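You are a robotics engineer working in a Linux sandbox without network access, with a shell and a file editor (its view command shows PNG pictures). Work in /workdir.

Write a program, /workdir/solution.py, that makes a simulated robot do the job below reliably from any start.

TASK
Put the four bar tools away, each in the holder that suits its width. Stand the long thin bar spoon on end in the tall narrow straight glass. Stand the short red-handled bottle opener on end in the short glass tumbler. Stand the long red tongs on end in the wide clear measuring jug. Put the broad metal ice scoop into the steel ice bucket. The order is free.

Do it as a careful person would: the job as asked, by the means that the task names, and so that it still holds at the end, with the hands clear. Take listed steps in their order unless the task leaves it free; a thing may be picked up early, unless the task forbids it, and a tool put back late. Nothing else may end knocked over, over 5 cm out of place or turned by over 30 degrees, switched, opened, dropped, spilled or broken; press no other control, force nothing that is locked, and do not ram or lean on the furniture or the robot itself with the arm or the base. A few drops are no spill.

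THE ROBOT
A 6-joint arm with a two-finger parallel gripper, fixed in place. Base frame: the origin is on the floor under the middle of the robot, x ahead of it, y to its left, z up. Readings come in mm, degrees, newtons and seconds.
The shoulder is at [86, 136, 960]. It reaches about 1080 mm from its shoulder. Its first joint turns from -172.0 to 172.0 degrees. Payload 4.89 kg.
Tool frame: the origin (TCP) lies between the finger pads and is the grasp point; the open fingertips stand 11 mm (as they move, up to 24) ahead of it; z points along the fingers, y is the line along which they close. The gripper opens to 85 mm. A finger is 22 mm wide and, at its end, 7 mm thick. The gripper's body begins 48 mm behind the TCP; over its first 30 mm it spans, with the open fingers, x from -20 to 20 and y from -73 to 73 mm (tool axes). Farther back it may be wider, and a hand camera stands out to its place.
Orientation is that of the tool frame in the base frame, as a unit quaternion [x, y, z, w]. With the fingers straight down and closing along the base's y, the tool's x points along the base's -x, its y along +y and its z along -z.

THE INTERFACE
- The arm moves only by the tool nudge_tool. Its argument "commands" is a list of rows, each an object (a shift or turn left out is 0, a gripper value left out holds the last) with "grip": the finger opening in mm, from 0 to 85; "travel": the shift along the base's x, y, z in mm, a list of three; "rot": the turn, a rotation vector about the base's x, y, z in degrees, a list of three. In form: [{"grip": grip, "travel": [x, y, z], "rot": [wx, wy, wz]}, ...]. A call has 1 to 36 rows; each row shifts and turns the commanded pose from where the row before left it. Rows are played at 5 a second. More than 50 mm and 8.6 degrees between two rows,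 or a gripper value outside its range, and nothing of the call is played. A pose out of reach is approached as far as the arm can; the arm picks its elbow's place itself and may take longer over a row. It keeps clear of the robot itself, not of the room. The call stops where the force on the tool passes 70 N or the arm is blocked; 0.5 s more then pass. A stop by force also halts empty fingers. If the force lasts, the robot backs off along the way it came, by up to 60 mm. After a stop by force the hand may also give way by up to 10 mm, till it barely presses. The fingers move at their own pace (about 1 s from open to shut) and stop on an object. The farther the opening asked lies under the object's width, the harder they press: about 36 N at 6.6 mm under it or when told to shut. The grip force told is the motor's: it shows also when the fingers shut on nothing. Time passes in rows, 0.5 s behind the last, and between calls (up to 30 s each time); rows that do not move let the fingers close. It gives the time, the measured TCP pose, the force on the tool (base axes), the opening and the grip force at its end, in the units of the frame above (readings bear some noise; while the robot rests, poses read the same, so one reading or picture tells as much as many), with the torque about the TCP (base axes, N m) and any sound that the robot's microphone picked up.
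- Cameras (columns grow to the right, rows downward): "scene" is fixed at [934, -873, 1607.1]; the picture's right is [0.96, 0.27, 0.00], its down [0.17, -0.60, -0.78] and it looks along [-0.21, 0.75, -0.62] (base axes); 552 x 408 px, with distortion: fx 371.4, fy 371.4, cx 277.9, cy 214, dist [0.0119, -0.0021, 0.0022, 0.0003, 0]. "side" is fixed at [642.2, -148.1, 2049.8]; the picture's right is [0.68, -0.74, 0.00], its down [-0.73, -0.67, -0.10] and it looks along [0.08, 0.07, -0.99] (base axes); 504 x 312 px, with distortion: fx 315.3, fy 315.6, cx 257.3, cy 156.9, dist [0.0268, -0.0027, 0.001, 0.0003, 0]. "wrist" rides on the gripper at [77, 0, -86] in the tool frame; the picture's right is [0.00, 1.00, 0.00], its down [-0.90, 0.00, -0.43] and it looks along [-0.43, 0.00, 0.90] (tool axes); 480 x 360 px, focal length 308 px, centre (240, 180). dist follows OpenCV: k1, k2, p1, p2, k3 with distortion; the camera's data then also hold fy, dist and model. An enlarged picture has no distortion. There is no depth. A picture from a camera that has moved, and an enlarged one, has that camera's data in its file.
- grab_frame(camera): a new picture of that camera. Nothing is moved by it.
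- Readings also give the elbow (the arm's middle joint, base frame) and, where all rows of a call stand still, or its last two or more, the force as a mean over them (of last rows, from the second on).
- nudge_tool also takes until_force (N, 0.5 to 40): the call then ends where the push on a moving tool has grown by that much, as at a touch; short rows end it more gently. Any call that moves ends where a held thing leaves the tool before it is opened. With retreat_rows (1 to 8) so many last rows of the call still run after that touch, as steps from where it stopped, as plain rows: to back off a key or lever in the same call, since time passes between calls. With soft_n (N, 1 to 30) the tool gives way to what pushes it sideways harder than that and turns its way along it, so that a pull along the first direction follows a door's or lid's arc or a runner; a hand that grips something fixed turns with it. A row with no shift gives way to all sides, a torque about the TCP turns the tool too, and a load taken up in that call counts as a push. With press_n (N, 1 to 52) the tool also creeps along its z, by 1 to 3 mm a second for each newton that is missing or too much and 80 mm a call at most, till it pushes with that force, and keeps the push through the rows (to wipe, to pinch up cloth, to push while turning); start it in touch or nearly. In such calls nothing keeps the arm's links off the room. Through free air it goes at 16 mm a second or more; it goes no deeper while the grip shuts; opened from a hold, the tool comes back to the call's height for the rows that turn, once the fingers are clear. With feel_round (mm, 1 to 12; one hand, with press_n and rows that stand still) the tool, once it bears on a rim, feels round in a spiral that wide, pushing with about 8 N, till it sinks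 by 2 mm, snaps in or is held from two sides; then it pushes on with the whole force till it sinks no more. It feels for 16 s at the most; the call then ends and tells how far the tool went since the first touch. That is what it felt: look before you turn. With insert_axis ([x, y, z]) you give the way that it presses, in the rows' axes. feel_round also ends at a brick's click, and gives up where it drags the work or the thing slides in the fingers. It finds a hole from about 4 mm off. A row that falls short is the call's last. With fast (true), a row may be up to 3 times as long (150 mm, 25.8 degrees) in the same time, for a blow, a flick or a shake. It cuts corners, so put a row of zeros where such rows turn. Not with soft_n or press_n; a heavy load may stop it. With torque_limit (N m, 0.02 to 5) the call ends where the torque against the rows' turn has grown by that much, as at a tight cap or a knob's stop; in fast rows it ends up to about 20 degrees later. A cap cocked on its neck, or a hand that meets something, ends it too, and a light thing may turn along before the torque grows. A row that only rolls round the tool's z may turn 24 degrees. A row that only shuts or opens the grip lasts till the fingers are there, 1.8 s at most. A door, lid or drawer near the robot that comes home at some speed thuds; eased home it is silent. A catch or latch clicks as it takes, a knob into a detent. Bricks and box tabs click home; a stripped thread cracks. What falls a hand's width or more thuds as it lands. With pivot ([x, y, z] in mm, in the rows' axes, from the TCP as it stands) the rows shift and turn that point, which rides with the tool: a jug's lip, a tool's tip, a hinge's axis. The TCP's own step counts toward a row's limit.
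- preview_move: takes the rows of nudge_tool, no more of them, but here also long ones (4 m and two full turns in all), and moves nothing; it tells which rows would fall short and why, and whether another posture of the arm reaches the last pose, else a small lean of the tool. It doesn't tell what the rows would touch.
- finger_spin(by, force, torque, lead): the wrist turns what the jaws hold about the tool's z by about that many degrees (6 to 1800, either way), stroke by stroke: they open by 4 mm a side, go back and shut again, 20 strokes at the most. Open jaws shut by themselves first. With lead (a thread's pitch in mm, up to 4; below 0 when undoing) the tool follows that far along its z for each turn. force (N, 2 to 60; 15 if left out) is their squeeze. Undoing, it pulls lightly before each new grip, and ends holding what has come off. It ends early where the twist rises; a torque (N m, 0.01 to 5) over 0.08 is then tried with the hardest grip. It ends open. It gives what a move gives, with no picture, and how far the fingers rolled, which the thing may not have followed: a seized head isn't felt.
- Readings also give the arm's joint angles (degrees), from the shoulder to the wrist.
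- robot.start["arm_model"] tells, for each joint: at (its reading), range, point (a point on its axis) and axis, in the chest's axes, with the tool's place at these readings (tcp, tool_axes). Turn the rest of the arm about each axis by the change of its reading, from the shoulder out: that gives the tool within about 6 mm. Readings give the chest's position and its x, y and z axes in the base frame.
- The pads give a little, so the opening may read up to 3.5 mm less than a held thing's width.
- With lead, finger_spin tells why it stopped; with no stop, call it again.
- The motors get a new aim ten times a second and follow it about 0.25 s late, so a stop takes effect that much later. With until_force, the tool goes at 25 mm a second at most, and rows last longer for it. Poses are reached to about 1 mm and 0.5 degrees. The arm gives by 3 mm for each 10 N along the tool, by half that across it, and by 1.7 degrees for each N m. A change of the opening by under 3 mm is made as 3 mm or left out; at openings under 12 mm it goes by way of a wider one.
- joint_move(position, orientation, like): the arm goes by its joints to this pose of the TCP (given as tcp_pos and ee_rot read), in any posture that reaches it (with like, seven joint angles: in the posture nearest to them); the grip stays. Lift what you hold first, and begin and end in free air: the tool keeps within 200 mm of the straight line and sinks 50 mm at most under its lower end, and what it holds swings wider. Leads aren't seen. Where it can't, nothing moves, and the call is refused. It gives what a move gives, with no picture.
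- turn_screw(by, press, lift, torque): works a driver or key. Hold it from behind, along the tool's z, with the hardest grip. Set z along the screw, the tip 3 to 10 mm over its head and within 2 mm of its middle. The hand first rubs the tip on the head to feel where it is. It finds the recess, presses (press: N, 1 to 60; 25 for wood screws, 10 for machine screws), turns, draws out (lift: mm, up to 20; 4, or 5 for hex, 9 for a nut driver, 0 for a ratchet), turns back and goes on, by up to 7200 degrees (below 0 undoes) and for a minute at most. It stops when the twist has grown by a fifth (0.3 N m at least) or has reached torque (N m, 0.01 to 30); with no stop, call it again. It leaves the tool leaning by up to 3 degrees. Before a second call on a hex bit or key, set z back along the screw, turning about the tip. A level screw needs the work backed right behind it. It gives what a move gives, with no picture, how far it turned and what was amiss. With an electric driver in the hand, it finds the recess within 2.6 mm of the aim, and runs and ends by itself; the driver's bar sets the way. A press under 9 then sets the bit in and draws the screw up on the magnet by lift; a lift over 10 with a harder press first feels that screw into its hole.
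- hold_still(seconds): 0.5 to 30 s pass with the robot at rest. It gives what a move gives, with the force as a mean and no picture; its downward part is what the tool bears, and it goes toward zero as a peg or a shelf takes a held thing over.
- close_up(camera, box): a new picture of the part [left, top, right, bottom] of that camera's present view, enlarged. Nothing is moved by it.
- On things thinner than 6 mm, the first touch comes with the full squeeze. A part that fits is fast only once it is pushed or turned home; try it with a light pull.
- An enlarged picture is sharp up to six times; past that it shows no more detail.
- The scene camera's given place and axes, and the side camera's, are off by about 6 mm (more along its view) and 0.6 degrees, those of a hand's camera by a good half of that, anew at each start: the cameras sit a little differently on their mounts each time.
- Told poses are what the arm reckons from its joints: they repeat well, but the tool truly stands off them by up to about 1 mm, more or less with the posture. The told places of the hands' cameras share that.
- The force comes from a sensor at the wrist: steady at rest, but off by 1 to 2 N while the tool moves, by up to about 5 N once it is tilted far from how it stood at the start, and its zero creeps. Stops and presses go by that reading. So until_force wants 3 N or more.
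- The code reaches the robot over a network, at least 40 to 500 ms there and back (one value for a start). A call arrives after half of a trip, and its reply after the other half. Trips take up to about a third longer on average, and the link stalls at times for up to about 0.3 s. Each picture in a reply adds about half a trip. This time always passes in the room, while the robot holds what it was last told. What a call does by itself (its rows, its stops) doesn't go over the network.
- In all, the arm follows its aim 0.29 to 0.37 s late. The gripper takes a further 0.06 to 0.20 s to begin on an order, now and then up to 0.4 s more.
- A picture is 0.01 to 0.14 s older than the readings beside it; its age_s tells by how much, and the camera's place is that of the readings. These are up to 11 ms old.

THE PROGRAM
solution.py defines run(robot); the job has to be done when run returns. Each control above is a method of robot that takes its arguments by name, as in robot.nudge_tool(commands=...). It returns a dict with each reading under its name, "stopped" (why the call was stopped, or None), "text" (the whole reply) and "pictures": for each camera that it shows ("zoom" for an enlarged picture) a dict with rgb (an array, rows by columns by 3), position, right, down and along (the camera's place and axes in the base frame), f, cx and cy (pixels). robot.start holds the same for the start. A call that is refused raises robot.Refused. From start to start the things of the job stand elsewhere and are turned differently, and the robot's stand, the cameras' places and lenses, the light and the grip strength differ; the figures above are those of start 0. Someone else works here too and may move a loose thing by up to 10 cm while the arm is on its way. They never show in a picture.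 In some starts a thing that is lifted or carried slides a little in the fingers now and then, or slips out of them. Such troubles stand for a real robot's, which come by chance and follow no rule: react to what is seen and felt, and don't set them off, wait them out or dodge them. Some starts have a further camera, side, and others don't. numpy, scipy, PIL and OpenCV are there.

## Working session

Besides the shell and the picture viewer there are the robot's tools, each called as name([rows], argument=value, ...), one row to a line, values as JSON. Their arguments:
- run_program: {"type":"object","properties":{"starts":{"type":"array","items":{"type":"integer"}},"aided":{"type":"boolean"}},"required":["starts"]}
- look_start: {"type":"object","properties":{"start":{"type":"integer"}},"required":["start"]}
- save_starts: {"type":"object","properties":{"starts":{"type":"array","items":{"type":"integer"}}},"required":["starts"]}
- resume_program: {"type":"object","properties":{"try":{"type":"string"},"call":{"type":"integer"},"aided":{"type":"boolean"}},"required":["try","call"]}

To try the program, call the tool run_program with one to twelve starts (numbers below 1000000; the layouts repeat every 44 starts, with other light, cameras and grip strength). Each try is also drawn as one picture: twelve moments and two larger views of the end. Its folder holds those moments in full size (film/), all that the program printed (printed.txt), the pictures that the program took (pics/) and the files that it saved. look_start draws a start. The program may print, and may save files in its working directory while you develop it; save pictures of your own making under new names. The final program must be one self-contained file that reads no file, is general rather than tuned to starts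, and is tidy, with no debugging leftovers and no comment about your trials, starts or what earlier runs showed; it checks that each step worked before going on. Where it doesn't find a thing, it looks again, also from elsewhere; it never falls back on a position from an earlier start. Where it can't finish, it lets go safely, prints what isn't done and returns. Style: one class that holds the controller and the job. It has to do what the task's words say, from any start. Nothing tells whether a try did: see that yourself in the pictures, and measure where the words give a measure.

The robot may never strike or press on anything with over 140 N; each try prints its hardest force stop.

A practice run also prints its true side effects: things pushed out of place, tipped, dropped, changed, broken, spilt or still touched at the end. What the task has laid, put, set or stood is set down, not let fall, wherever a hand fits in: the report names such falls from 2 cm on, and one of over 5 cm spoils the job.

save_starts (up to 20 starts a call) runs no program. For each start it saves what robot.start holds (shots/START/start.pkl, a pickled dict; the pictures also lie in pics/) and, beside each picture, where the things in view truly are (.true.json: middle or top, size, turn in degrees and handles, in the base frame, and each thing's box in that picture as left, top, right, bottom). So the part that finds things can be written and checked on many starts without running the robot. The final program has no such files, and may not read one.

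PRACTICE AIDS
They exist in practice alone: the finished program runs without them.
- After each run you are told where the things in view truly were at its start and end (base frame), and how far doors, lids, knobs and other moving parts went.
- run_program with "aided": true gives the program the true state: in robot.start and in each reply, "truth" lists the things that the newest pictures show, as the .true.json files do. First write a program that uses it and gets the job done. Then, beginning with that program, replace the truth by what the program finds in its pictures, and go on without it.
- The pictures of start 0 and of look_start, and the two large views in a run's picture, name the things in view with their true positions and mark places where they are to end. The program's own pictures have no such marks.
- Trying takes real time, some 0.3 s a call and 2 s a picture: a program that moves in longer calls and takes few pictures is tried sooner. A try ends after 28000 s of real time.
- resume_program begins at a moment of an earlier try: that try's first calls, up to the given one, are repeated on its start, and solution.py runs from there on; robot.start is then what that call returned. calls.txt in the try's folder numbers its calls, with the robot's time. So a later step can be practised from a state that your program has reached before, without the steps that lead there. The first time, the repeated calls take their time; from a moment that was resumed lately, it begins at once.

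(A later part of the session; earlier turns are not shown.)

View /workdir/runs/022_start169/film.png

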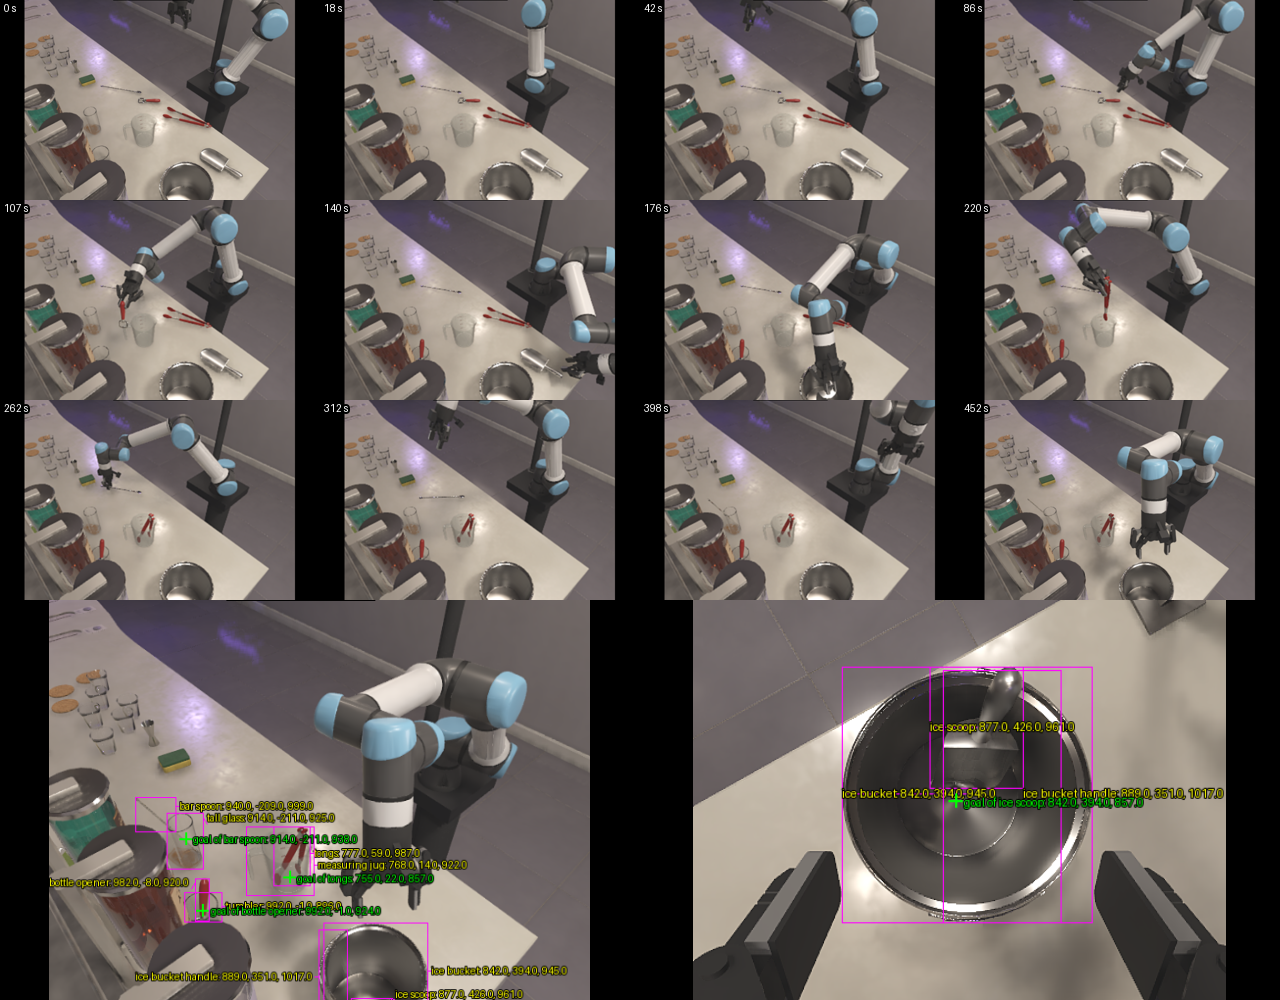

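View /workdir/runs/022_start175/film.png

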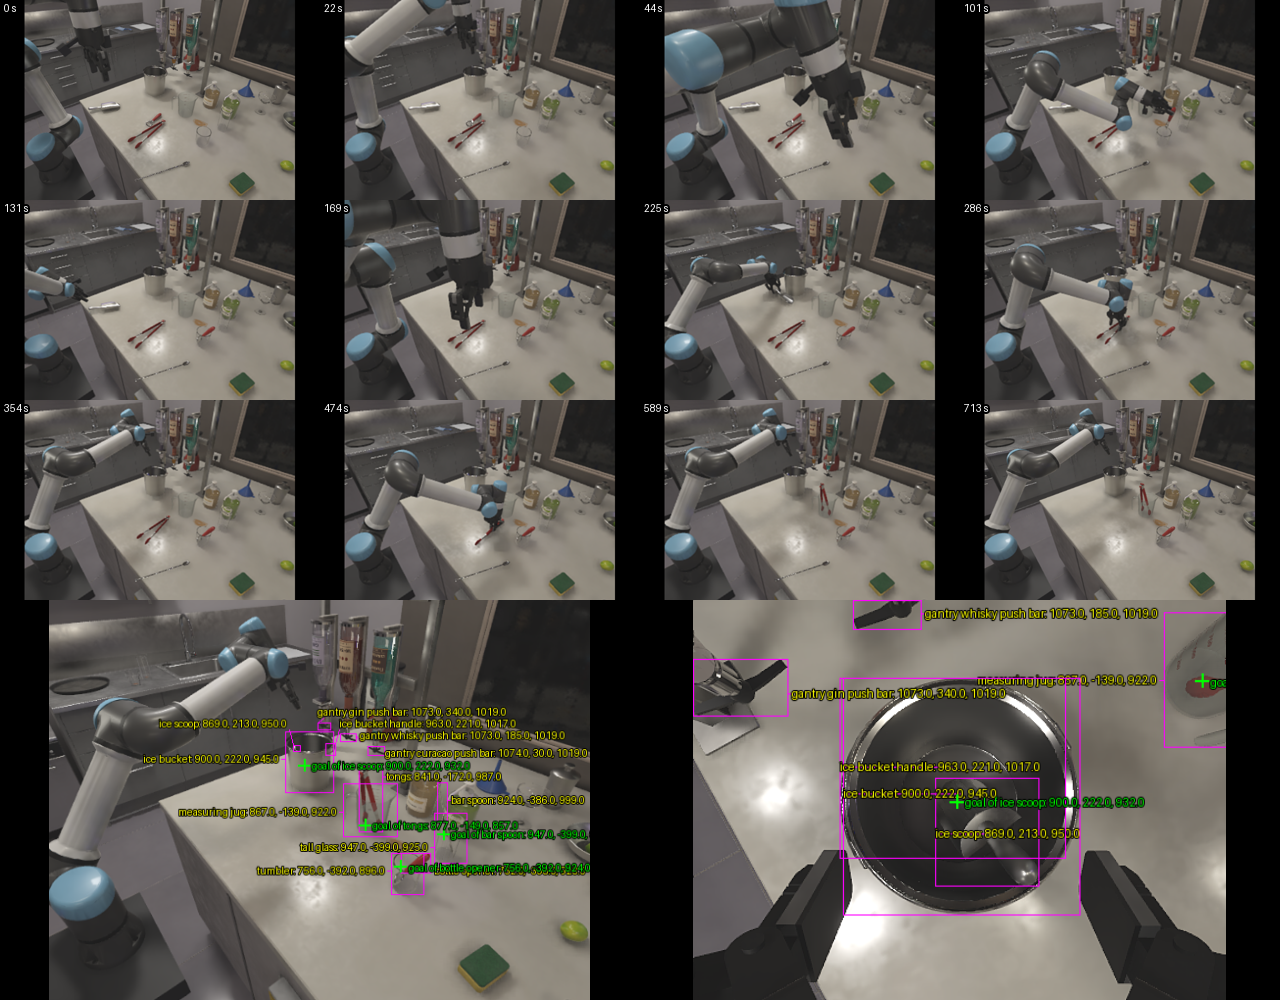

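run_program(starts=[176,181,183,184,188,190,192,193,195,196,197,198])

```text
start 176: the program ran to its end; ended at 584 s after 278 calls; force stops 0; side effects: none; picture: runs/023_start176/film.png
truly, at the start (base frame, mm): bar spoon middle [718.0, -370.0, 854.0], turned 78.0 degrees; tall glass middle [980.0, -430.0, 925.0], turned -20.0 degrees; bottle opener middle [520.0, -283.0, 862.0], turned 47.0 degrees; tumbler middle [886.0, -269.0, 896.0], turned 133.0 degrees; tongs middle [555.0, -99.0, 865.0], turned 149.0 degrees; measuring jug middle [865.0, -110.0, 922.0], turned 0.0 degrees; ice scoop middle [648.0, 184.0, 871.0], turned 98.0 degrees; ice bucket middle [905.0, 80.0, 945.0], turned -87.0 degrees
truly, at the end (base frame, mm): bar spoon middle [953.0, -433.0, 1000.0], turned -1.0 degrees; tall glass middle [980.0, -430.0, 925.0], turned -20.0 degrees; bottle opener middle [888.0, -258.0, 924.0], turned -141.0 degrees; tumbler middle [886.0, -269.0, 896.0], turned 133.0 degrees; tongs middle [814.0, -98.0, 987.0], turned -30.0 degrees; measuring jug middle [865.0, -110.0, 922.0], turned 0.0 degrees; ice scoop middle [891.0, 47.0, 951.0], turned -120.0 degrees; ice bucket middle [905.0, 79.0, 945.0], turned -87.0 degrees; ice bucket handle middle [841.0, 77.0, 1017.0], turned to 93.0 degrees (shut 93.0, open -93.0); gantry curacao push bar middle [1124.0, 30.0, 1019.0], slid to -0.0 (shut 0.0, open 12.0); gantry whisky push bar middle [1123.0, 185.0, 1019.0], slid to -0.0 (shut 0.0, open 12.0); sugar syrup pump middle [1119.0, -200.0, 1040.0], slid to -0.0 (shut 0.0, open 18.0); gantry gin push bar middle [1123.0, 340.0, 1019.0], slid to -0.0 (shut 0.0, open 12.0); sugar syrup jar middle [1140.0, -200.0, 932.0], turned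 -90.0 degrees
truly, parts that move: ice bucket handle turns from 93 (shut) to -93 (open) degrees: 93 at the start, 93 to 93 on the way, 93 at the end; bar power switch turns from 0 (shut) to 90 (open) degrees: 90 at the start, 90 to 90 on the way, 90 at the end; sugar syrup pump slides from 0 (shut) to 18 (open) mm: -0 at the start, -0 to -0 on the way, -0 at the end; lime cordial pump slides from 0 (shut) to 18 (open) mm: -0 at the start, -0 to -0 on the way, -0 at the end; gantry curacao push bar slides from 0 (shut) to 12 (open) mm: -0 at the start, -0 to -0 on the way, -0 at the end; gantry whisky push bar slides from 0 (shut) to 12 (open) mm: -0 at the start, -0 to -0 on the way, -0 at the end; gantry gin push bar slides from 0 (shut) to 12 (open) mm: -0 at the start, -0 to -0 on the way, -0 at the end
Setback: the ice scoop slipped out of the fingers.
Setback: the bar spoon slipped out of the fingers.

start 181: the program ran to its end; ended at 386 s after 222 calls; force stops 0; side effects: none; picture: runs/023_start181/film.png
truly, at the start (base frame, mm): bar spoon middle [508.0, -473.0, 854.0], turned -143.0 degrees; tall glass middle [728.0, -493.0, 925.0], turned 59.0 degrees; bottle opener middle [484.0, -252.0, 862.0], turned 132.0 degrees; tumbler middle [897.0, -441.0, 896.0], turned -19.0 degrees; tongs middle [721.0, -252.0, 865.0], turned -179.0 degrees; measuring jug middle [742.0, -115.0, 922.0], turned 8.0 degrees; ice scoop middle [527.0, 32.0, 871.0], turned 111.0 degrees; ice bucket middle [944.0, 104.0, 945.0], turned -142.0 degrees
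truly, at the end (base frame, mm): bar spoon middle [749.0, -507.0, 1000.0], turned 151.0 degrees; tall glass middle [728.0, -493.0, 925.0], turned 59.0 degrees; bottle opener middle [886.0, -437.0, 920.0], turned -17.0 degrees; tumbler middle [897.0, -441.0, 896.0], turned -19.0 degrees; tongs middle [766.0, -104.0, 987.0], turned -148.0 degrees; measuring jug middle [742.0, -115.0, 922.0], turned 8.0 degrees; ice scoop middle [914.0, 98.0, 949.0], turned -175.0 degrees; ice bucket middle [943.0, 104.0, 945.0], turned -142.0 degrees; ice bucket handle middle [905.0, 155.0, 1017.0], turned to 93.0 degrees (shut 93.0, open -93.0); gantry whisky push bar middle [1123.0, 135.0, 1019.0], slid to -0.0 (shut 0.0, open 12.0); gantry curacao push bar middle [1124.0, -20.0, 1019.0], slid to -0.0 (shut 0.0, open 12.0); gantry gin push bar middle [1123.0, 290.0, 1019.0], slid to -0.0 (shut 0.0, open 12.0)
truly, parts that move: ice bucket handle turns from 93 (shut) to -93 (open) degrees: 93 at the start, 93 to 93 on the way, 93 at the end; bar power switch turns from 0 (shut) to 90 (open) degrees: 90 at the start, 90 to 90 on the way, 90 at the end; lime cordial pump slides from 0 (shut) to 18 (open) mm: -0 at the start, -0 to -0 on the way, -0 at the end; sugar syrup pump slides from 0 (shut) to 18 (open) mm: -0 at the start, -0 to -0 on the way, -0 at the end; gantry whisky push bar slides from 0 (shut) to 12 (open) mm: -0 at the start, -0 to -0 on the way, -0 at the end; gantry curacao push bar slides from 0 (shut) to 12 (open) mm: -0 at the start, -0 to -0 on the way, -0 at the end; gantry gin push bar slides from 0 (shut) to 12 (open) mm: -0 at the start, -0 to -0 on the way, -0 at the end
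Setback: the bar spoon is not where it was seen.

start 183: the program ran to its end; ended at 335 s after 188 calls; force stops 0; side effects: none; picture: runs/023_start183/film.png
truly, at the start (base frame, mm): bar spoon middle [532.0, -462.0, 854.0], turned 0.0 degrees; tall glass middle [966.0, -377.0, 925.0], turned -114.0 degrees; bottle opener middle [531.0, -317.0, 862.0], turned -66.0 degrees; tumbler middle [716.0, -364.0, 896.0], turned -92.0 degrees; tongs middle [523.0, -134.0, 863.0], turned -20.0 degrees; measuring jug middle [902.0, -181.0, 922.0], turned -55.0 degrees; ice scoop middle [563.0, 230.0, 871.0], turned -36.0 degrees; ice bucket middle [931.0, 240.0, 945.0], turned 121.0 degrees
truly, at the end (base frame, mm): bar spoon middle [966.0, -404.0, 1001.0], turned 93.0 degrees; tall glass middle [966.0, -377.0, 925.0], turned -114.0 degrees; bottle opener middle [723.0, -360.0, 923.0], turned -141.0 degrees; tumbler middle [716.0, -364.0, 896.0], turned -92.0 degrees; tongs middle [875.0, -182.0, 990.0], turned 37.0 degrees; measuring jug middle [902.0, -181.0, 922.0], turned -55.0 degrees; ice scoop middle [894.0, 231.0, 953.0], turned -173.0 degrees; ice bucket middle [931.0, 240.0, 945.0], turned 121.0 degrees; ice bucket handle middle [986.0, 271.0, 1017.0], turned to 93.0 degrees (shut 93.0, open -93.0); gantry gin push bar middle [1123.0, 290.0, 1019.0], slid to -0.0 (shut 0.0, open 12.0); gantry whisky push bar middle [1123.0, 135.0, 1019.0], slid to -0.0 (shut 0.0, open 12.0); gantry curacao push bar middle [1124.0, -20.0, 1019.0], slid to -0.0 (shut 0.0, open 12.0)
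truly, parts that move: ice bucket handle turns from 93 (shut) to -93 (open) degrees: 93 at the start, 93 to 93 on the way, 93 at the end; gantry gin push bar slides from 0 (shut) to 12 (open) mm: -0 at the start, -0 to -0 on the way, -0 at the end; gantry whisky push bar slides from 0 (shut) to 12 (open) mm: -0 at the start, -0 to -0 on the way, -0 at the end; gantry curacao push bar slides from 0 (shut) to 12 (open) mm: -0 at the start, -0 to -0 on the way, -0 at the end; sugar syrup pump slides from 0 (shut) to 18 (open) mm: -0 at the start, -0 to -0 on the way, -0 at the end; lime cordial pump slides from 0 (shut) to 18 (open) mm: -0 at the start, -0 to -0 on the way, -0 at the end; bar power switch turns from 0 (shut) to 90 (open) degrees: 90 at the start, 90 to 90 on the way, 90 at the end

start 184: the program ran to its end; ended at 315 s after 183 calls; force stops 0; side effects: none; picture: runs/023_start184/film.png
truly, at the start (base frame, mm): bar spoon middle [629.0, -361.0, 854.0], turned -62.0 degrees; tall glass middle [899.0, -349.0, 925.0], turned 141.0 degrees; bottle opener middle [677.0, -63.0, 862.0], turned -6.0 degrees; tumbler middle [1024.0, -341.0, 896.0], turned -124.0 degrees; tongs middle [572.0, -136.0, 865.0], turned 179.0 degrees; measuring jug middle [1025.0, -120.0, 922.0], turned 6.0 degrees; ice scoop middle [526.0, 205.0, 871.0], turned 113.0 degrees; ice bucket middle [815.0, 374.0, 945.0], turned -41.0 degrees
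truly, at the end (base frame, mm): bar spoon middle [876.0, -335.0, 1000.0], turned -30.0 degrees; tall glass middle [899.0, -349.0, 925.0], turned 141.0 degrees; bottle opener middle [1016.0, -332.0, 921.0], turned -50.0 degrees; tumbler middle [1024.0, -341.0, 896.0], turned -124.0 degrees; tongs middle [969.0, -142.0, 987.0], turned 2.0 degrees; measuring jug middle [1025.0, -121.0, 922.0], turned 6.0 degrees; ice scoop middle [792.0, 350.0, 950.0], turned -135.0 degrees; ice bucket middle [814.0, 374.0, 945.0], turned -41.0 degrees; ice bucket handle middle [772.0, 326.0, 1017.0], turned to 93.0 degrees (shut 93.0, open -93.0); gantry gin push bar middle [1173.0, 340.0, 1019.0], slid to -0.0 (shut 0.0, open 12.0)
truly, parts that move: ice bucket handle turns from 93 (shut) to -93 (open) degrees: 93 at the start, 93 to 93 on the way, 93 at the end; bar power switch turns from 0 (shut) to 90 (open) degrees: 90 at the start, 90 to 90 on the way, 90 at the end; sugar syrup pump slides from 0 (shut) to 18 (open) mm: -0 at the start, -0 to -0 on the way, -0 at the end; lime cordial pump slides from 0 (shut) to 18 (open) mm: -0 at the start, -0 to -0 on the way, -0 at the end; gantry curacao push bar slides from 0 (shut) to 12 (open) mm: -0 at the start, -0 to -0 on the way, -0 at the end; gantry gin push bar slides from 0 (shut) to 12 (open) mm: -0 at the start, -0 to -0 on the way, -0 at the end; gantry whisky push bar slides from 0 (shut) to 12 (open) mm: -0 at the start, -0 to -0 on the way, -0 at the end

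start 188: the program ran to its end; ended at 579 s after 312 calls; force stops 0; side effects: none; picture: runs/023_start188/film.png
truly, at the start (base frame, mm): bar spoon middle [681.0, -370.0, 854.0], turned 132.0 degrees; tall glass middle [1013.0, -422.0, 925.0], turned 94.0 degrees; bottle opener middle [529.0, -187.0, 862.0], turned 173.0 degrees; tumbler middle [959.0, -293.0, 896.0], turned -144.0 degrees; tongs middle [600.0, -38.0, 865.0], turned 141.0 degrees; measuring jug middle [846.0, -34.0, 922.0], turned -17.0 degrees; ice scoop middle [572.0, 321.0, 871.0], turned -120.0 degrees; ice bucket middle [968.0, 317.0, 945.0], turned 10.0 degrees
truly, at the end (base frame, mm): bar spoon middle [987.0, -421.0, 1000.0], turned 0.0 degrees; tall glass middle [1013.0, -422.0, 925.0], turned 94.0 degrees; bottle opener middle [947.0, -289.0, 920.0], turned -16.0 degrees; tumbler middle [959.0, -293.0, 896.0], turned -144.0 degrees; tongs middle [795.0, -16.0, 987.0], turned -33.0 degrees; measuring jug middle [846.0, -34.0, 922.0], turned -17.0 degrees; ice scoop middle [939.0, 312.0, 949.0], turned -175.0 degrees; ice bucket middle [968.0, 317.0, 945.0], turned 10.0 degrees; ice bucket handle middle [978.0, 254.0, 1017.0], turned to 93.0 degrees (shut 93.0, open -93.0); gantry gin push bar middle [1173.0, 340.0, 1019.0], slid to -0.0 (shut 0.0, open 12.0); gantry whisky push bar middle [1173.0, 185.0, 1019.0], slid to -0.0 (shut 0.0, open 12.0); gantry curacao push bar middle [1174.0, 30.0, 1019.0], slid to -0.0 (shut 0.0, open 12.0)
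truly, parts that move: ice bucket handle turns from 93 (shut) to -93 (open) degrees: 93 at the start, 93 to 93 on the way, 93 at the end; bar power switch turns from 0 (shut) to 90 (open) degrees: 90 at the start, 90 to 90 on the way, 90 at the end; lime cordial pump slides from 0 (shut) to 18 (open) mm: -0 at the start, -0 to -0 on the way, -0 at the end; sugar syrup pump slides from 0 (shut) to 18 (open) mm: -0 at the start, -0 to -0 on the way, -0 at the end; gantry curacao push bar slides from 0 (shut) to 12 (open) mm: -0 at the start, -0 to -0 on the way, -0 at the end; gantry gin push bar slides from 0 (shut) to 12 (open) mm: -0 at the start, -0 to -0 on the way, -0 at the end; gantry whisky push bar slides from 0 (shut) to 12 (open) mm: -0 at the start, -0 to -0 on the way, -0 at the end
Setback: the ice scoop slipped out of the fingers.
Setback: the fingers met something over the ice scoop.
Setback: the ice scoop slipped out of the fingers.

start 190: the program ran to its end; ended at 431 s after 230 calls; force stops 0; side effects: none; picture: runs/023_start190/film.png
truly, at the start (base frame, mm): bar spoon middle [814.0, -437.0, 854.0], turned 56.0 degrees; tall glass middle [1032.0, -393.0, 925.0], turned 136.0 degrees; bottle opener middle [862.0, -167.0, 862.0], turned -111.0 degrees; tumbler middle [991.0, -251.0, 896.0], turned -98.0 degrees; tongs middle [778.0, -3.0, 865.0], turned -1.0 degrees; measuring jug middle [1097.0, -37.0, 922.0], turned -80.0 degrees; ice scoop middle [687.0, 208.0, 871.0], turned -121.0 degrees; ice bucket middle [995.0, 374.0, 945.0], turned 96.0 degrees
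truly, at the end (base frame, mm): bar spoon middle [1008.0, -380.0, 1008.0], turned -32.0 degrees; tall glass middle [1032.0, -393.0, 925.0], turned 137.0 degrees; bottle opener middle [999.0, -253.0, 923.0], turned 156.0 degrees; tumbler middle [991.0, -251.0, 896.0], turned -98.0 degrees; tongs middle [1067.0, -56.0, 989.0], turned 19.0 degrees; measuring jug middle [1097.0, -38.0, 922.0], turned -80.0 degrees; ice scoop middle [964.0, 354.0, 953.0], turned -150.0 degrees; ice bucket middle [995.0, 374.0, 945.0], turned 96.0 degrees; ice bucket handle middle [1058.0, 380.0, 1017.0], turned to 93.0 degrees (shut 93.0, open -93.0); gantry gin push bar middle [1173.0, 340.0, 1019.0], slid to -0.0 (shut 0.0, open 12.0); gantry whisky push bar middle [1173.0, 185.0, 1019.0], slid to -0.0 (shut 0.0, open 12.0); gantry curacao push bar middle [1174.0, 30.0, 1019.0], slid to -0.0 (shut 0.0, open 12.0)
truly, parts that move: sugar syrup pump slides from 0 (shut) to 18 (open) mm: -0 at the start, -0 to -0 on the way, -0 at the end; gantry curacao push bar slides from 0 (shut) to 12 (open) mm: -0 at the start, -0 to -0 on the way, -0 at the end; lime cordial pump slides from 0 (shut) to 18 (open) mm: -0 at the start, -0 to -0 on the way, -0 at the end; gantry whisky push bar slides from 0 (shut) to 12 (open) mm: -0 at the start, -0 to -0 on the way, -0 at the end; ice bucket handle turns from 93 (shut) to -93 (open) degrees: 93 at the start, 93 to 93 on the way, 93 at the end; gantry gin push bar slides from 0 (shut) to 12 (open) mm: -0 at the start, -0 to -0 on the way, -0 at the end; bar power switch turns from 0 (shut) to 90 (open) degrees: 90 at the start, 90 to 90 on the way, 90 at the end
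Setback: the ice scoop is not where it was seen.

start 192: the program ran to its end; ended at 412 s after 230 calls; force stops 0; side effects: none; picture: runs/023_start192/film.png
truly, at the start (base frame, mm): bar spoon middle [511.0, -521.0, 854.0], turned 124.0 degrees; tall glass middle [820.0, -604.0, 925.0], turned -90.0 degrees; bottle opener middle [715.0, -435.0, 862.0], turned 3.0 degrees; tumbler middle [975.0, -460.0, 896.0], turned -42.0 degrees; tongs middle [526.0, -229.0, 865.0], turned -157.0 degrees; measuring jug middle [870.0, -265.0, 922.0], turned 130.0 degrees; ice scoop middle [658.0, -28.0, 871.0], turned 63.0 degrees; ice bucket middle [892.0, 42.0, 945.0], turned 122.0 degrees
truly, at the end (base frame, mm): bar spoon middle [831.0, -628.0, 999.0], turned 118.0 degrees; tall glass middle [820.0, -604.0, 925.0], turned -90.0 degrees; bottle opener middle [963.0, -462.0, 921.0], turned 6.0 degrees; tumbler middle [975.0, -460.0, 896.0], turned -42.0 degrees; tongs middle [840.0, -265.0, 986.0], turned -30.0 degrees; measuring jug middle [871.0, -265.0, 922.0], turned 131.0 degrees; ice scoop middle [870.0, 68.0, 950.0], turned 119.0 degrees; ice bucket middle [892.0, 42.0, 945.0], turned 122.0 degrees; ice bucket handle middle [946.0, 75.0, 1017.0], turned to 93.0 degrees (shut 93.0, open -93.0); gantry curacao push bar middle [1124.0, -20.0, 1019.0], slid to -0.0 (shut 0.0, open 12.0); gantry whisky push bar middle [1123.0, 135.0, 1019.0], slid to -0.0 (shut 0.0, open 12.0); sugar syrup pump middle [1119.0, -250.0, 1040.0], slid to -0.0 (shut 0.0, open 18.0); gantry gin push bar middle [1123.0, 290.0, 1019.0], slid to -0.0 (shut 0.0, open 12.0)
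truly, parts that move: ice bucket handle turns from 93 (shut) to -93 (open) degrees: 93 at the start, 93 to 93 on the way, 93 at the end; bar power switch turns from 0 (shut) to 90 (open) degrees: 90 at the start, 90 to 90 on the way, 90 at the end; lime cordial pump slides from 0 (shut) to 18 (open) mm: -0 at the start, -0 to -0 on the way, -0 at the end; sugar syrup pump slides from 0 (shut) to 18 (open) mm: -0 at the start, -0 to -0 on the way, -0 at the end; gantry curacao push bar slides from 0 (shut) to 12 (open) mm: -0 at the start, -0 to -0 on the way, -0 at the end; gantry whisky push bar slides from 0 (shut) to 12 (open) mm: -0 at the start, -0 to -0 on the way, -0 at the end; gantry gin push bar slides from 0 (shut) to 12 (open) mm: -0 at the start, -0 to -0 on the way, -0 at the end
Setback: the bar spoon slipped out of the fingers.

start 193: the program ran to its end; ended at 524 s after 289 calls; force stops 0; side effects: none; picture: runs/023_start193/film.png
truly, at the start (base frame, mm): bar spoon middle [451.0, -349.0, 854.0], turned 65.0 degrees; tall glass middle [666.0, -394.0, 925.0], turned 101.0 degrees; bottle opener middle [458.0, 21.0, 862.0], turned -78.0 degrees; tumbler middle [876.0, -203.0, 896.0], turned 85.0 degrees; tongs middle [570.0, 102.0, 865.0], turned 96.0 degrees; measuring jug middle [830.0, 7.0, 922.0], turned -109.0 degrees; ice scoop middle [549.0, 391.0, 871.0], turned -34.0 degrees; ice bucket middle [942.0, 335.0, 945.0], turned 178.0 degrees
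truly, at the end (base frame, mm): bar spoon middle [680.0, -416.0, 1000.0], turned 120.0 degrees; tall glass middle [666.0, -394.0, 925.0], turned 101.0 degrees; bottle opener middle [884.0, -206.0, 923.0], turned 166.0 degrees; tumbler middle [876.0, -203.0, 896.0], turned 85.0 degrees; tongs middle [796.0, 33.0, 986.0], turned -32.0 degrees; measuring jug middle [830.0, 7.0, 922.0], turned -109.0 degrees; ice scoop middle [914.0, 334.0, 949.0], turned 179.0 degrees; ice bucket middle [943.0, 335.0, 945.0], turned 179.0 degrees; ice bucket handle middle [945.0, 399.0, 1017.0], turned to 93.0 degrees (shut 93.0, open -93.0); gantry gin push bar middle [1073.0, 340.0, 1019.0], slid to -0.0 (shut 0.0, open 12.0); gantry whisky push bar middle [1073.0, 185.0, 1019.0], slid to -0.0 (shut 0.0, open 12.0); gantry curacao push bar middle [1074.0, 30.0, 1019.0], slid to -0.0 (shut 0.0, open 12.0)
truly, parts that move: ice bucket handle turns from 93 (shut) to -93 (open) degrees: 93 at the start, 93 to 93 on the way, 93 at the end; sugar syrup pump slides from 0 (shut) to 18 (open) mm: -0 at the start, -0 to -0 on the way, -0 at the end; lime cordial pump slides from 0 (shut) to 18 (open) mm: -0 at the start, -0 to -0 on the way, -0 at the end; gantry curacao push bar slides from 0 (shut) to 12 (open) mm: -0 at the start, -0 to -0 on the way, -0 at the end; gantry whisky push bar slides from 0 (shut) to 12 (open) mm: -0 at the start, -0 to -0 on the way, -0 at the end; gantry gin push bar slides from 0 (shut) to 12 (open) mm: -0 at the start, -0 to -0 on the way, -0 at the end; bar power switch turns from 0 (shut) to 90 (open) degrees: 90 at the start, 90 to 90 on the way, 90 at the end
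Setback: the bottle opener slipped out of the fingers.
Setback: the ice scoop slipped out of the fingers.

start 195: the program ran to its end; ended at 401 s after 175 calls; force stops 0; side effects: none; picture: runs/023_start195/film.png
truly, at the start (base frame, mm): bar spoon middle [601.0, -178.0, 854.0], turned -160.0 degrees; tall glass middle [640.0, -329.0, 925.0], turned -114.0 degrees; bottle opener middle [542.0, 7.0, 862.0], turned -84.0 degrees; tumbler middle [679.0, -43.0, 896.0], turned 89.0 degrees; tongs middle [585.0, 131.0, 865.0], turned 0.0 degrees; measuring jug middle [842.0, 132.0, 922.0], turned -10.0 degrees; ice scoop middle [522.0, 296.0, 871.0], turned 125.0 degrees; ice bucket middle [958.0, 369.0, 945.0], turned 15.0 degrees
truly, at the end (base frame, mm): bar spoon middle [628.0, -353.0, 1000.0], turned 59.0 degrees; tall glass middle [640.0, -329.0, 925.0], turned -114.0 degrees; bottle opener middle [675.0, -50.0, 923.0], turned 75.0 degrees; tumbler middle [679.0, -43.0, 896.0], turned 89.0 degrees; tongs middle [864.0, 157.0, 987.0], turned -122.0 degrees; measuring jug middle [843.0, 132.0, 922.0], turned -10.0 degrees; ice scoop middle [924.0, 359.0, 951.0], turned -169.0 degrees; ice bucket middle [958.0, 369.0, 945.0], turned 15.0 degrees; ice bucket handle middle [973.0, 307.0, 1017.0], turned to 93.0 degrees (shut 93.0, open -93.0); gantry gin push bar middle [1123.0, 290.0, 1019.0], slid to -0.0 (shut 0.0, open 12.0); gantry whisky push bar middle [1123.0, 135.0, 1019.0], slid to -0.0 (shut 0.0, open 12.0)
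truly, parts that move: ice bucket handle turns from 93 (shut) to -93 (open) degrees: 93 at the start, 93 to 93 on the way, 93 at the end; gantry curacao push bar slides from 0 (shut) to 12 (open) mm: -0 at the start, -0 to -0 on the way, -0 at the end; gantry whisky push bar slides from 0 (shut) to 12 (open) mm: -0 at the start, -0 to -0 on the way, -0 at the end; gantry gin push bar slides from 0 (shut) to 12 (open) mm: -0 at the start, -0 to -0 on the way, -0 at the end; bar power switch turns from 0 (shut) to 90 (open) degrees: 90 at the start, 90 to 90 on the way, 90 at the end

start 196: the program ran to its end; ended at 361 s after 191 calls; force stops 0; side effects: none; picture: runs/023_start196/film.png
truly, at the start (base frame, mm): bar spoon middle [637.0, -190.0, 854.0], turned -173.0 degrees; tall glass middle [945.0, -70.0, 925.0], turned -140.0 degrees; bottle opener middle [738.0, -95.0, 862.0], turned -19.0 degrees; tumbler middle [660.0, -320.0, 896.0], turned 72.0 degrees; tongs middle [537.0, 111.0, 865.0], turned -12.0 degrees; measuring jug middle [882.0, 88.0, 922.0], turned 163.0 degrees; ice scoop middle [535.0, 263.0, 871.0], turned -27.0 degrees; ice bucket middle [881.0, 337.0, 945.0], turned -154.0 degrees
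truly, at the end (base frame, mm): bar spoon middle [919.0, -72.0, 1000.0], turned 1.0 degrees; tall glass middle [945.0, -70.0, 925.0], turned -140.0 degrees; bottle opener middle [655.0, -327.0, 923.0], turned 45.0 degrees; tumbler middle [660.0, -320.0, 896.0], turned 72.0 degrees; tongs middle [860.0, 54.0, 988.0], turned 38.0 degrees; measuring jug middle [882.0, 88.0, 922.0], turned 163.0 degrees; ice scoop middle [849.0, 330.0, 949.0], turned -175.0 degrees; ice bucket middle [880.0, 337.0, 945.0], turned -154.0 degrees; ice bucket handle middle [854.0, 395.0, 1017.0], turned to 93.0 degrees (shut 93.0, open -93.0); gantry whisky push bar middle [1123.0, 235.0, 1019.0], slid to -0.0 (shut 0.0, open 12.0); gantry gin push bar middle [1123.0, 390.0, 1019.0], slid to -0.0 (shut 0.0, open 12.0); gantry curacao push bar middle [1124.0, 80.0, 1019.0], slid to -0.0 (shut 0.0, open 12.0)
truly, parts that move: ice bucket handle turns from 93 (shut) to -93 (open) degrees: 93 at the start, 93 to 93 on the way, 93 at the end; lime cordial pump slides from 0 (shut) to 18 (open) mm: -0 at the start, -0 to -0 on the way, -0 at the end; sugar syrup pump slides from 0 (shut) to 18 (open) mm: -0 at the start, -0 to -0 on the way, -0 at the end; gantry gin push bar slides from 0 (shut) to 12 (open) mm: -0 at the start, -0 to -0 on the way, -0 at the end; gantry whisky push bar slides from 0 (shut) to 12 (open) mm: -0 at the start, -0 to -0 on the way, -0 at the end; gantry curacao push bar slides from 0 (shut) to 12 (open) mm: -0 at the start, -0 to -0 on the way, -0 at the end

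start 197: the program ran to its end; ended at 408 s after 195 calls; force stops 0; side effects: none; picture: runs/023_start197/film.png
truly, at the start (base frame, mm): bar spoon middle [539.0, -358.0, 854.0], turned 31.0 degrees; tall glass middle [1022.0, -401.0, 925.0], turned 100.0 degrees; bottle opener middle [685.0, -110.0, 862.0], turned 132.0 degrees; tumbler middle [866.0, -449.0, 896.0], turned 62.0 degrees; tongs middle [635.0, 139.0, 865.0], turned -131.0 degrees; measuring jug middle [937.0, 21.0, 922.0], turned 160.0 degrees; ice scoop middle [534.0, 349.0, 871.0], turned 26.0 degrees; ice bucket middle [844.0, 419.0, 945.0], turned 99.0 degrees
truly, at the end (base frame, mm): bar spoon middle [996.0, -396.0, 1000.0], turned -9.0 degrees; tall glass middle [1022.0, -401.0, 925.0], turned 100.0 degrees; bottle opener middle [873.0, -444.0, 923.0], turned -142.0 degrees; tumbler middle [866.0, -449.0, 896.0], turned 62.0 degrees; tongs middle [928.0, -20.0, 987.0], turned 30.0 degrees; measuring jug middle [937.0, 21.0, 922.0], turned 160.0 degrees; ice scoop middle [836.0, 384.0, 952.0], turned -114.0 degrees; ice bucket middle [844.0, 418.0, 945.0], turned 99.0 degrees; ice bucket handle middle [907.0, 427.0, 1017.0], turned to 93.0 degrees (shut 93.0, open -93.0); gantry gin push bar middle [1123.0, 340.0, 1019.0], slid to -0.0 (shut 0.0, open 12.0); gantry whisky push bar middle [1123.0, 185.0, 1019.0], slid to -0.0 (shut 0.0, open 12.0)
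truly, parts that move: ice bucket handle turns from 93 (shut) to -93 (open) degrees: 93 at the start, 93 to 93 on the way, 93 at the end; sugar syrup pump slides from 0 (shut) to 18 (open) mm: -0 at the start, -0 to -0 on the way, -0 at the end; lime cordial pump slides from 0 (shut) to 18 (open) mm: -0 at the start, -0 to -0 on the way, -0 at the end; gantry curacao push bar slides from 0 (shut) to 12 (open) mm: -0 at the start, -0 to -0 on the way, -0 at the end; gantry gin push bar slides from 0 (shut) to 12 (open) mm: -0 at the start, -0 to -0 on the way, -0 at the end; gantry whisky push bar slides from 0 (shut) to 12 (open) mm: -0 at the start, -0 to -0 on the way, -0 at the end

start 198: the program ran to its end; ended at 511 s after 216 calls; force stops 0; side effects: none; picture: runs/023_start198/film.png
truly, at the start (base frame, mm): bar spoon middle [506.0, -402.0, 853.0], turned -147.0 degrees; tall glass middle [897.0, -399.0, 925.0], turned -12.0 degrees; bottle opener middle [509.0, -191.0, 862.0], turned -174.0 degrees; tumbler middle [710.0, -136.0, 896.0], turned 60.0 degrees; tongs middle [618.0, 68.0, 865.0], turned 42.0 degrees; measuring jug middle [902.0, -103.0, 922.0], turned -100.0 degrees; ice scoop middle [469.0, 401.0, 871.0], turned 65.0 degrees; ice bucket middle [709.0, 312.0, 945.0], turned -12.0 degrees
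truly, at the end (base frame, mm): bar spoon middle [871.0, -401.0, 1000.0], turned 1.0 degrees; tall glass middle [897.0, -399.0, 925.0], turned -12.0 degrees; bottle opener middle [717.0, -140.0, 923.0], turned 148.0 degrees; tumbler middle [710.0, -136.0, 896.0], turned 60.0 degrees; tongs middle [867.0, -108.0, 987.0], turned 0.0 degrees; measuring jug middle [902.0, -103.0, 922.0], turned -100.0 degrees; ice scoop middle [753.0, 283.0, 963.0], turned -30.0 degrees; ice bucket middle [709.0, 312.0, 945.0], turned -12.0 degrees; ice bucket handle middle [695.0, 250.0, 1017.0], turned to 93.0 degrees (shut 93.0, open -93.0)
truly, parts that move: ice bucket handle turns from 93 (shut) to -93 (open) degrees: 93 at the start, 93 to 93 on the way, 93 at the end; gantry gin push bar slides from 0 (shut) to 12 (open) mm: -0 at the start, -0 to -0 on the way, -0 at the end; gantry whisky push bar slides from 0 (shut) to 12 (open) mm: -0 at the start, -0 to -0 on the way, -0 at the end; sugar syrup pump slides from 0 (shut) to 18 (open) mm: -0 at the start, -0 to -0 on the way, -0 at the end; gantry curacao push bar slides from 0 (shut) to 12 (open) mm: -0 at the start, -0 to -0 on the way, -0 at the end; lime cordial pump slides from 0 (shut) to 18 (open) mm: -0 at the start, -0 to -0 on the way, -0 at the end; bar power switch turns from 0 (shut) to 90 (open) degrees: 90 at the start, 90 to 90 on the way, 90 at the end
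Setback: the ice scoop is not seen in the ice bucket.
```

View /workdir/runs/023_start198/film.png

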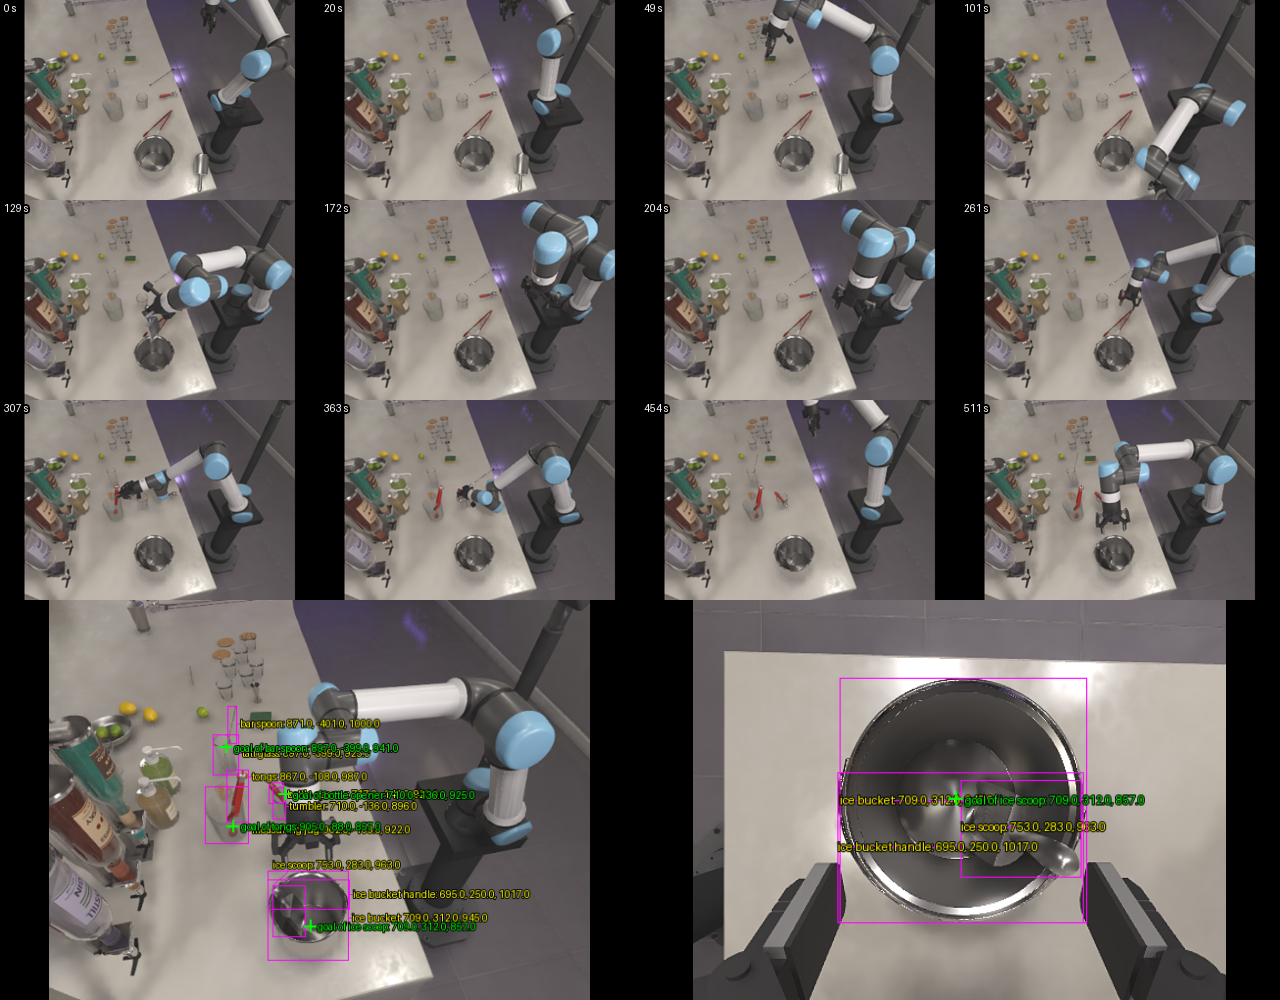

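View /workdir/runs/023_start188/film.png

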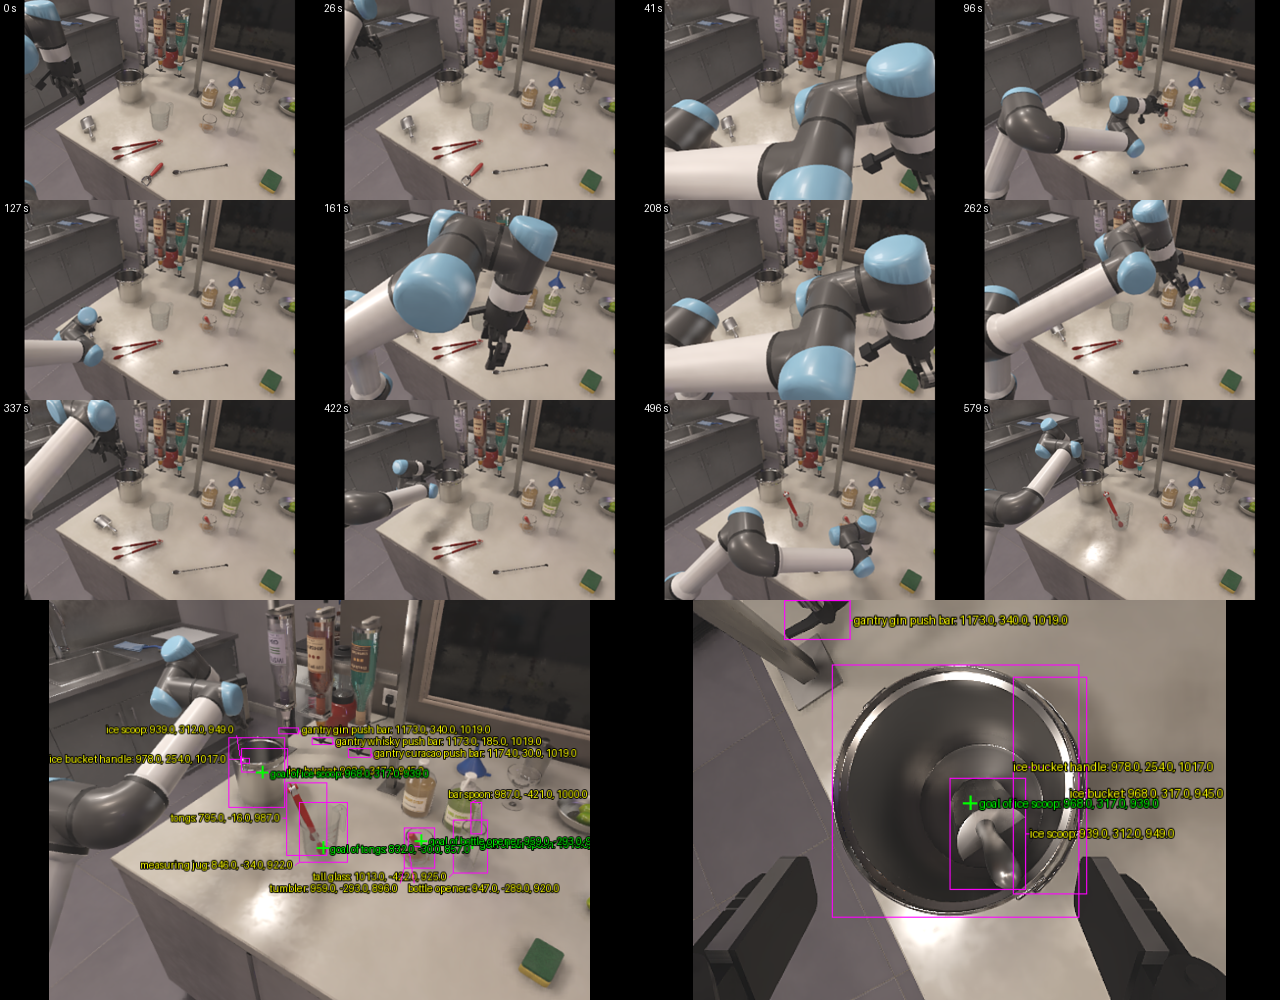

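```bash
cd /workdir/runs/023_start188; ls; cut -c1-150 calls.txt | sed -n 60,175p
```

```text
calls.txt
film
film.png
pics
printed.txt
solution.py
60 111.1 s close_up
61 111.3 s close_up
62 111.6 s grab_frame
63 113.7 s nudge_tool
64 116.5 s nudge_tool
65 116.6 s grab_frame
66 116.8 s close_up
67 121.7 s nudge_tool
68 126.5 s nudge_tool
69 126.6 s grab_frame
70 126.8 s close_up
71 132.0 s nudge_tool
72 135.4 s nudge_tool
73 136.4 s nudge_tool
74 136.7 s grab_frame
75 136.9 s close_up
76 139.5 s nudge_tool
77 141.3 s nudge_tool
78 143.2 s nudge_tool
79 145.8 s nudge_tool
80 151.4 s nudge_tool
81 151.5 s grab_frame
82 151.7 s close_up
83 151.9 s close_up
84 154.7 s nudge_tool
85 154.8 s grab_frame
86 157.7 s nudge_tool
87 157.8 s grab_frame
88 160.6 s nudge_tool
89 160.8 s grab_frame
90 162.8 s nudge_tool
91 162.9 s grab_frame
92 165.6 s nudge_tool
93 165.7 s grab_frame
94 168.3 s nudge_tool
95 168.4 s grab_frame
96 171.1 s nudge_tool
97 171.2 s grab_frame
98 173.8 s nudge_tool
99 173.9 s grab_frame
100 176.4 s nudge_tool
101 176.5 s grab_frame
102 179.2 s nudge_tool
103 179.3 s grab_frame
104 181.9 s nudge_tool
105 182.0 s grab_frame
106 184.7 s nudge_tool
107 184.8 s grab_frame
108 187.4 s nudge_tool
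109 187.5 s grab_frame
110 190.1 s nudge_tool
111 190.2 s grab_frame
112 207.9 s nudge_tool
113 213.9 s nudge_tool
114 214.0 s grab_frame
115 214.2 s close_up
116 218.8 s nudge_tool
117 220.6 s nudge_tool
118 222.5 s nudge_tool
119 228.3 s nudge_tool
120 228.4 s grab_frame
121 228.6 s close_up
122 228.8 s close_up
123 231.7 s nudge_tool
124 231.8 s grab_frame
125 234.6 s nudge_tool
126 234.7 s grab_frame
127 237.6 s nudge_tool
128 237.7 s grab_frame
129 239.8 s nudge_tool
130 239.9 s grab_frame
131 242.6 s nudge_tool
132 242.7 s grab_frame
133 245.3 s nudge_tool
134 245.4 s grab_frame
135 248.1 s nudge_tool
136 248.2 s grab_frame
137 250.9 s nudge_tool
138 251.0 s grab_frame
139 253.5 s nudge_tool
140 253.6 s grab_frame
141 256.2 s nudge_tool
142 256.4 s grab_frame
143 259.0 s nudge_tool
144 259.1 s grab_frame
145 261.8 s nudge_tool
146 261.9 s grab_frame
147 264.6 s nudge_tool
148 264.7 s grab_frame
149 267.3 s nudge_tool
150 267.4 s grab_frame
151 285.4 s nudge_tool
152 291.4 s nudge_tool
153 291.5 s grab_frame
154 291.7 s close_up
155 296.9 s nudge_tool
156 300.0 s nudge_tool
157 301.0 s nudge_tool
158 301.1 s grab_frame
159 301.3 s close_up
160 303.8 s nudge_tool
161 305.6 s nudge_tool
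162 308.0 s nudge_tool
163 310.6 s nudge_tool
164 315.4 s nudge_tool
165 315.5 s grab_frame
166 315.7 s close_up
167 315.9 s close_up
168 319.6 s nudge_tool
169 319.7 s grab_frame
170 322.6 s nudge_tool
171 322.7 s grab_frame
172 326.4 s nudge_tool
173 326.6 s grab_frame
174 328.6 s nudge_tool
175 328.7 s grab_frame
```

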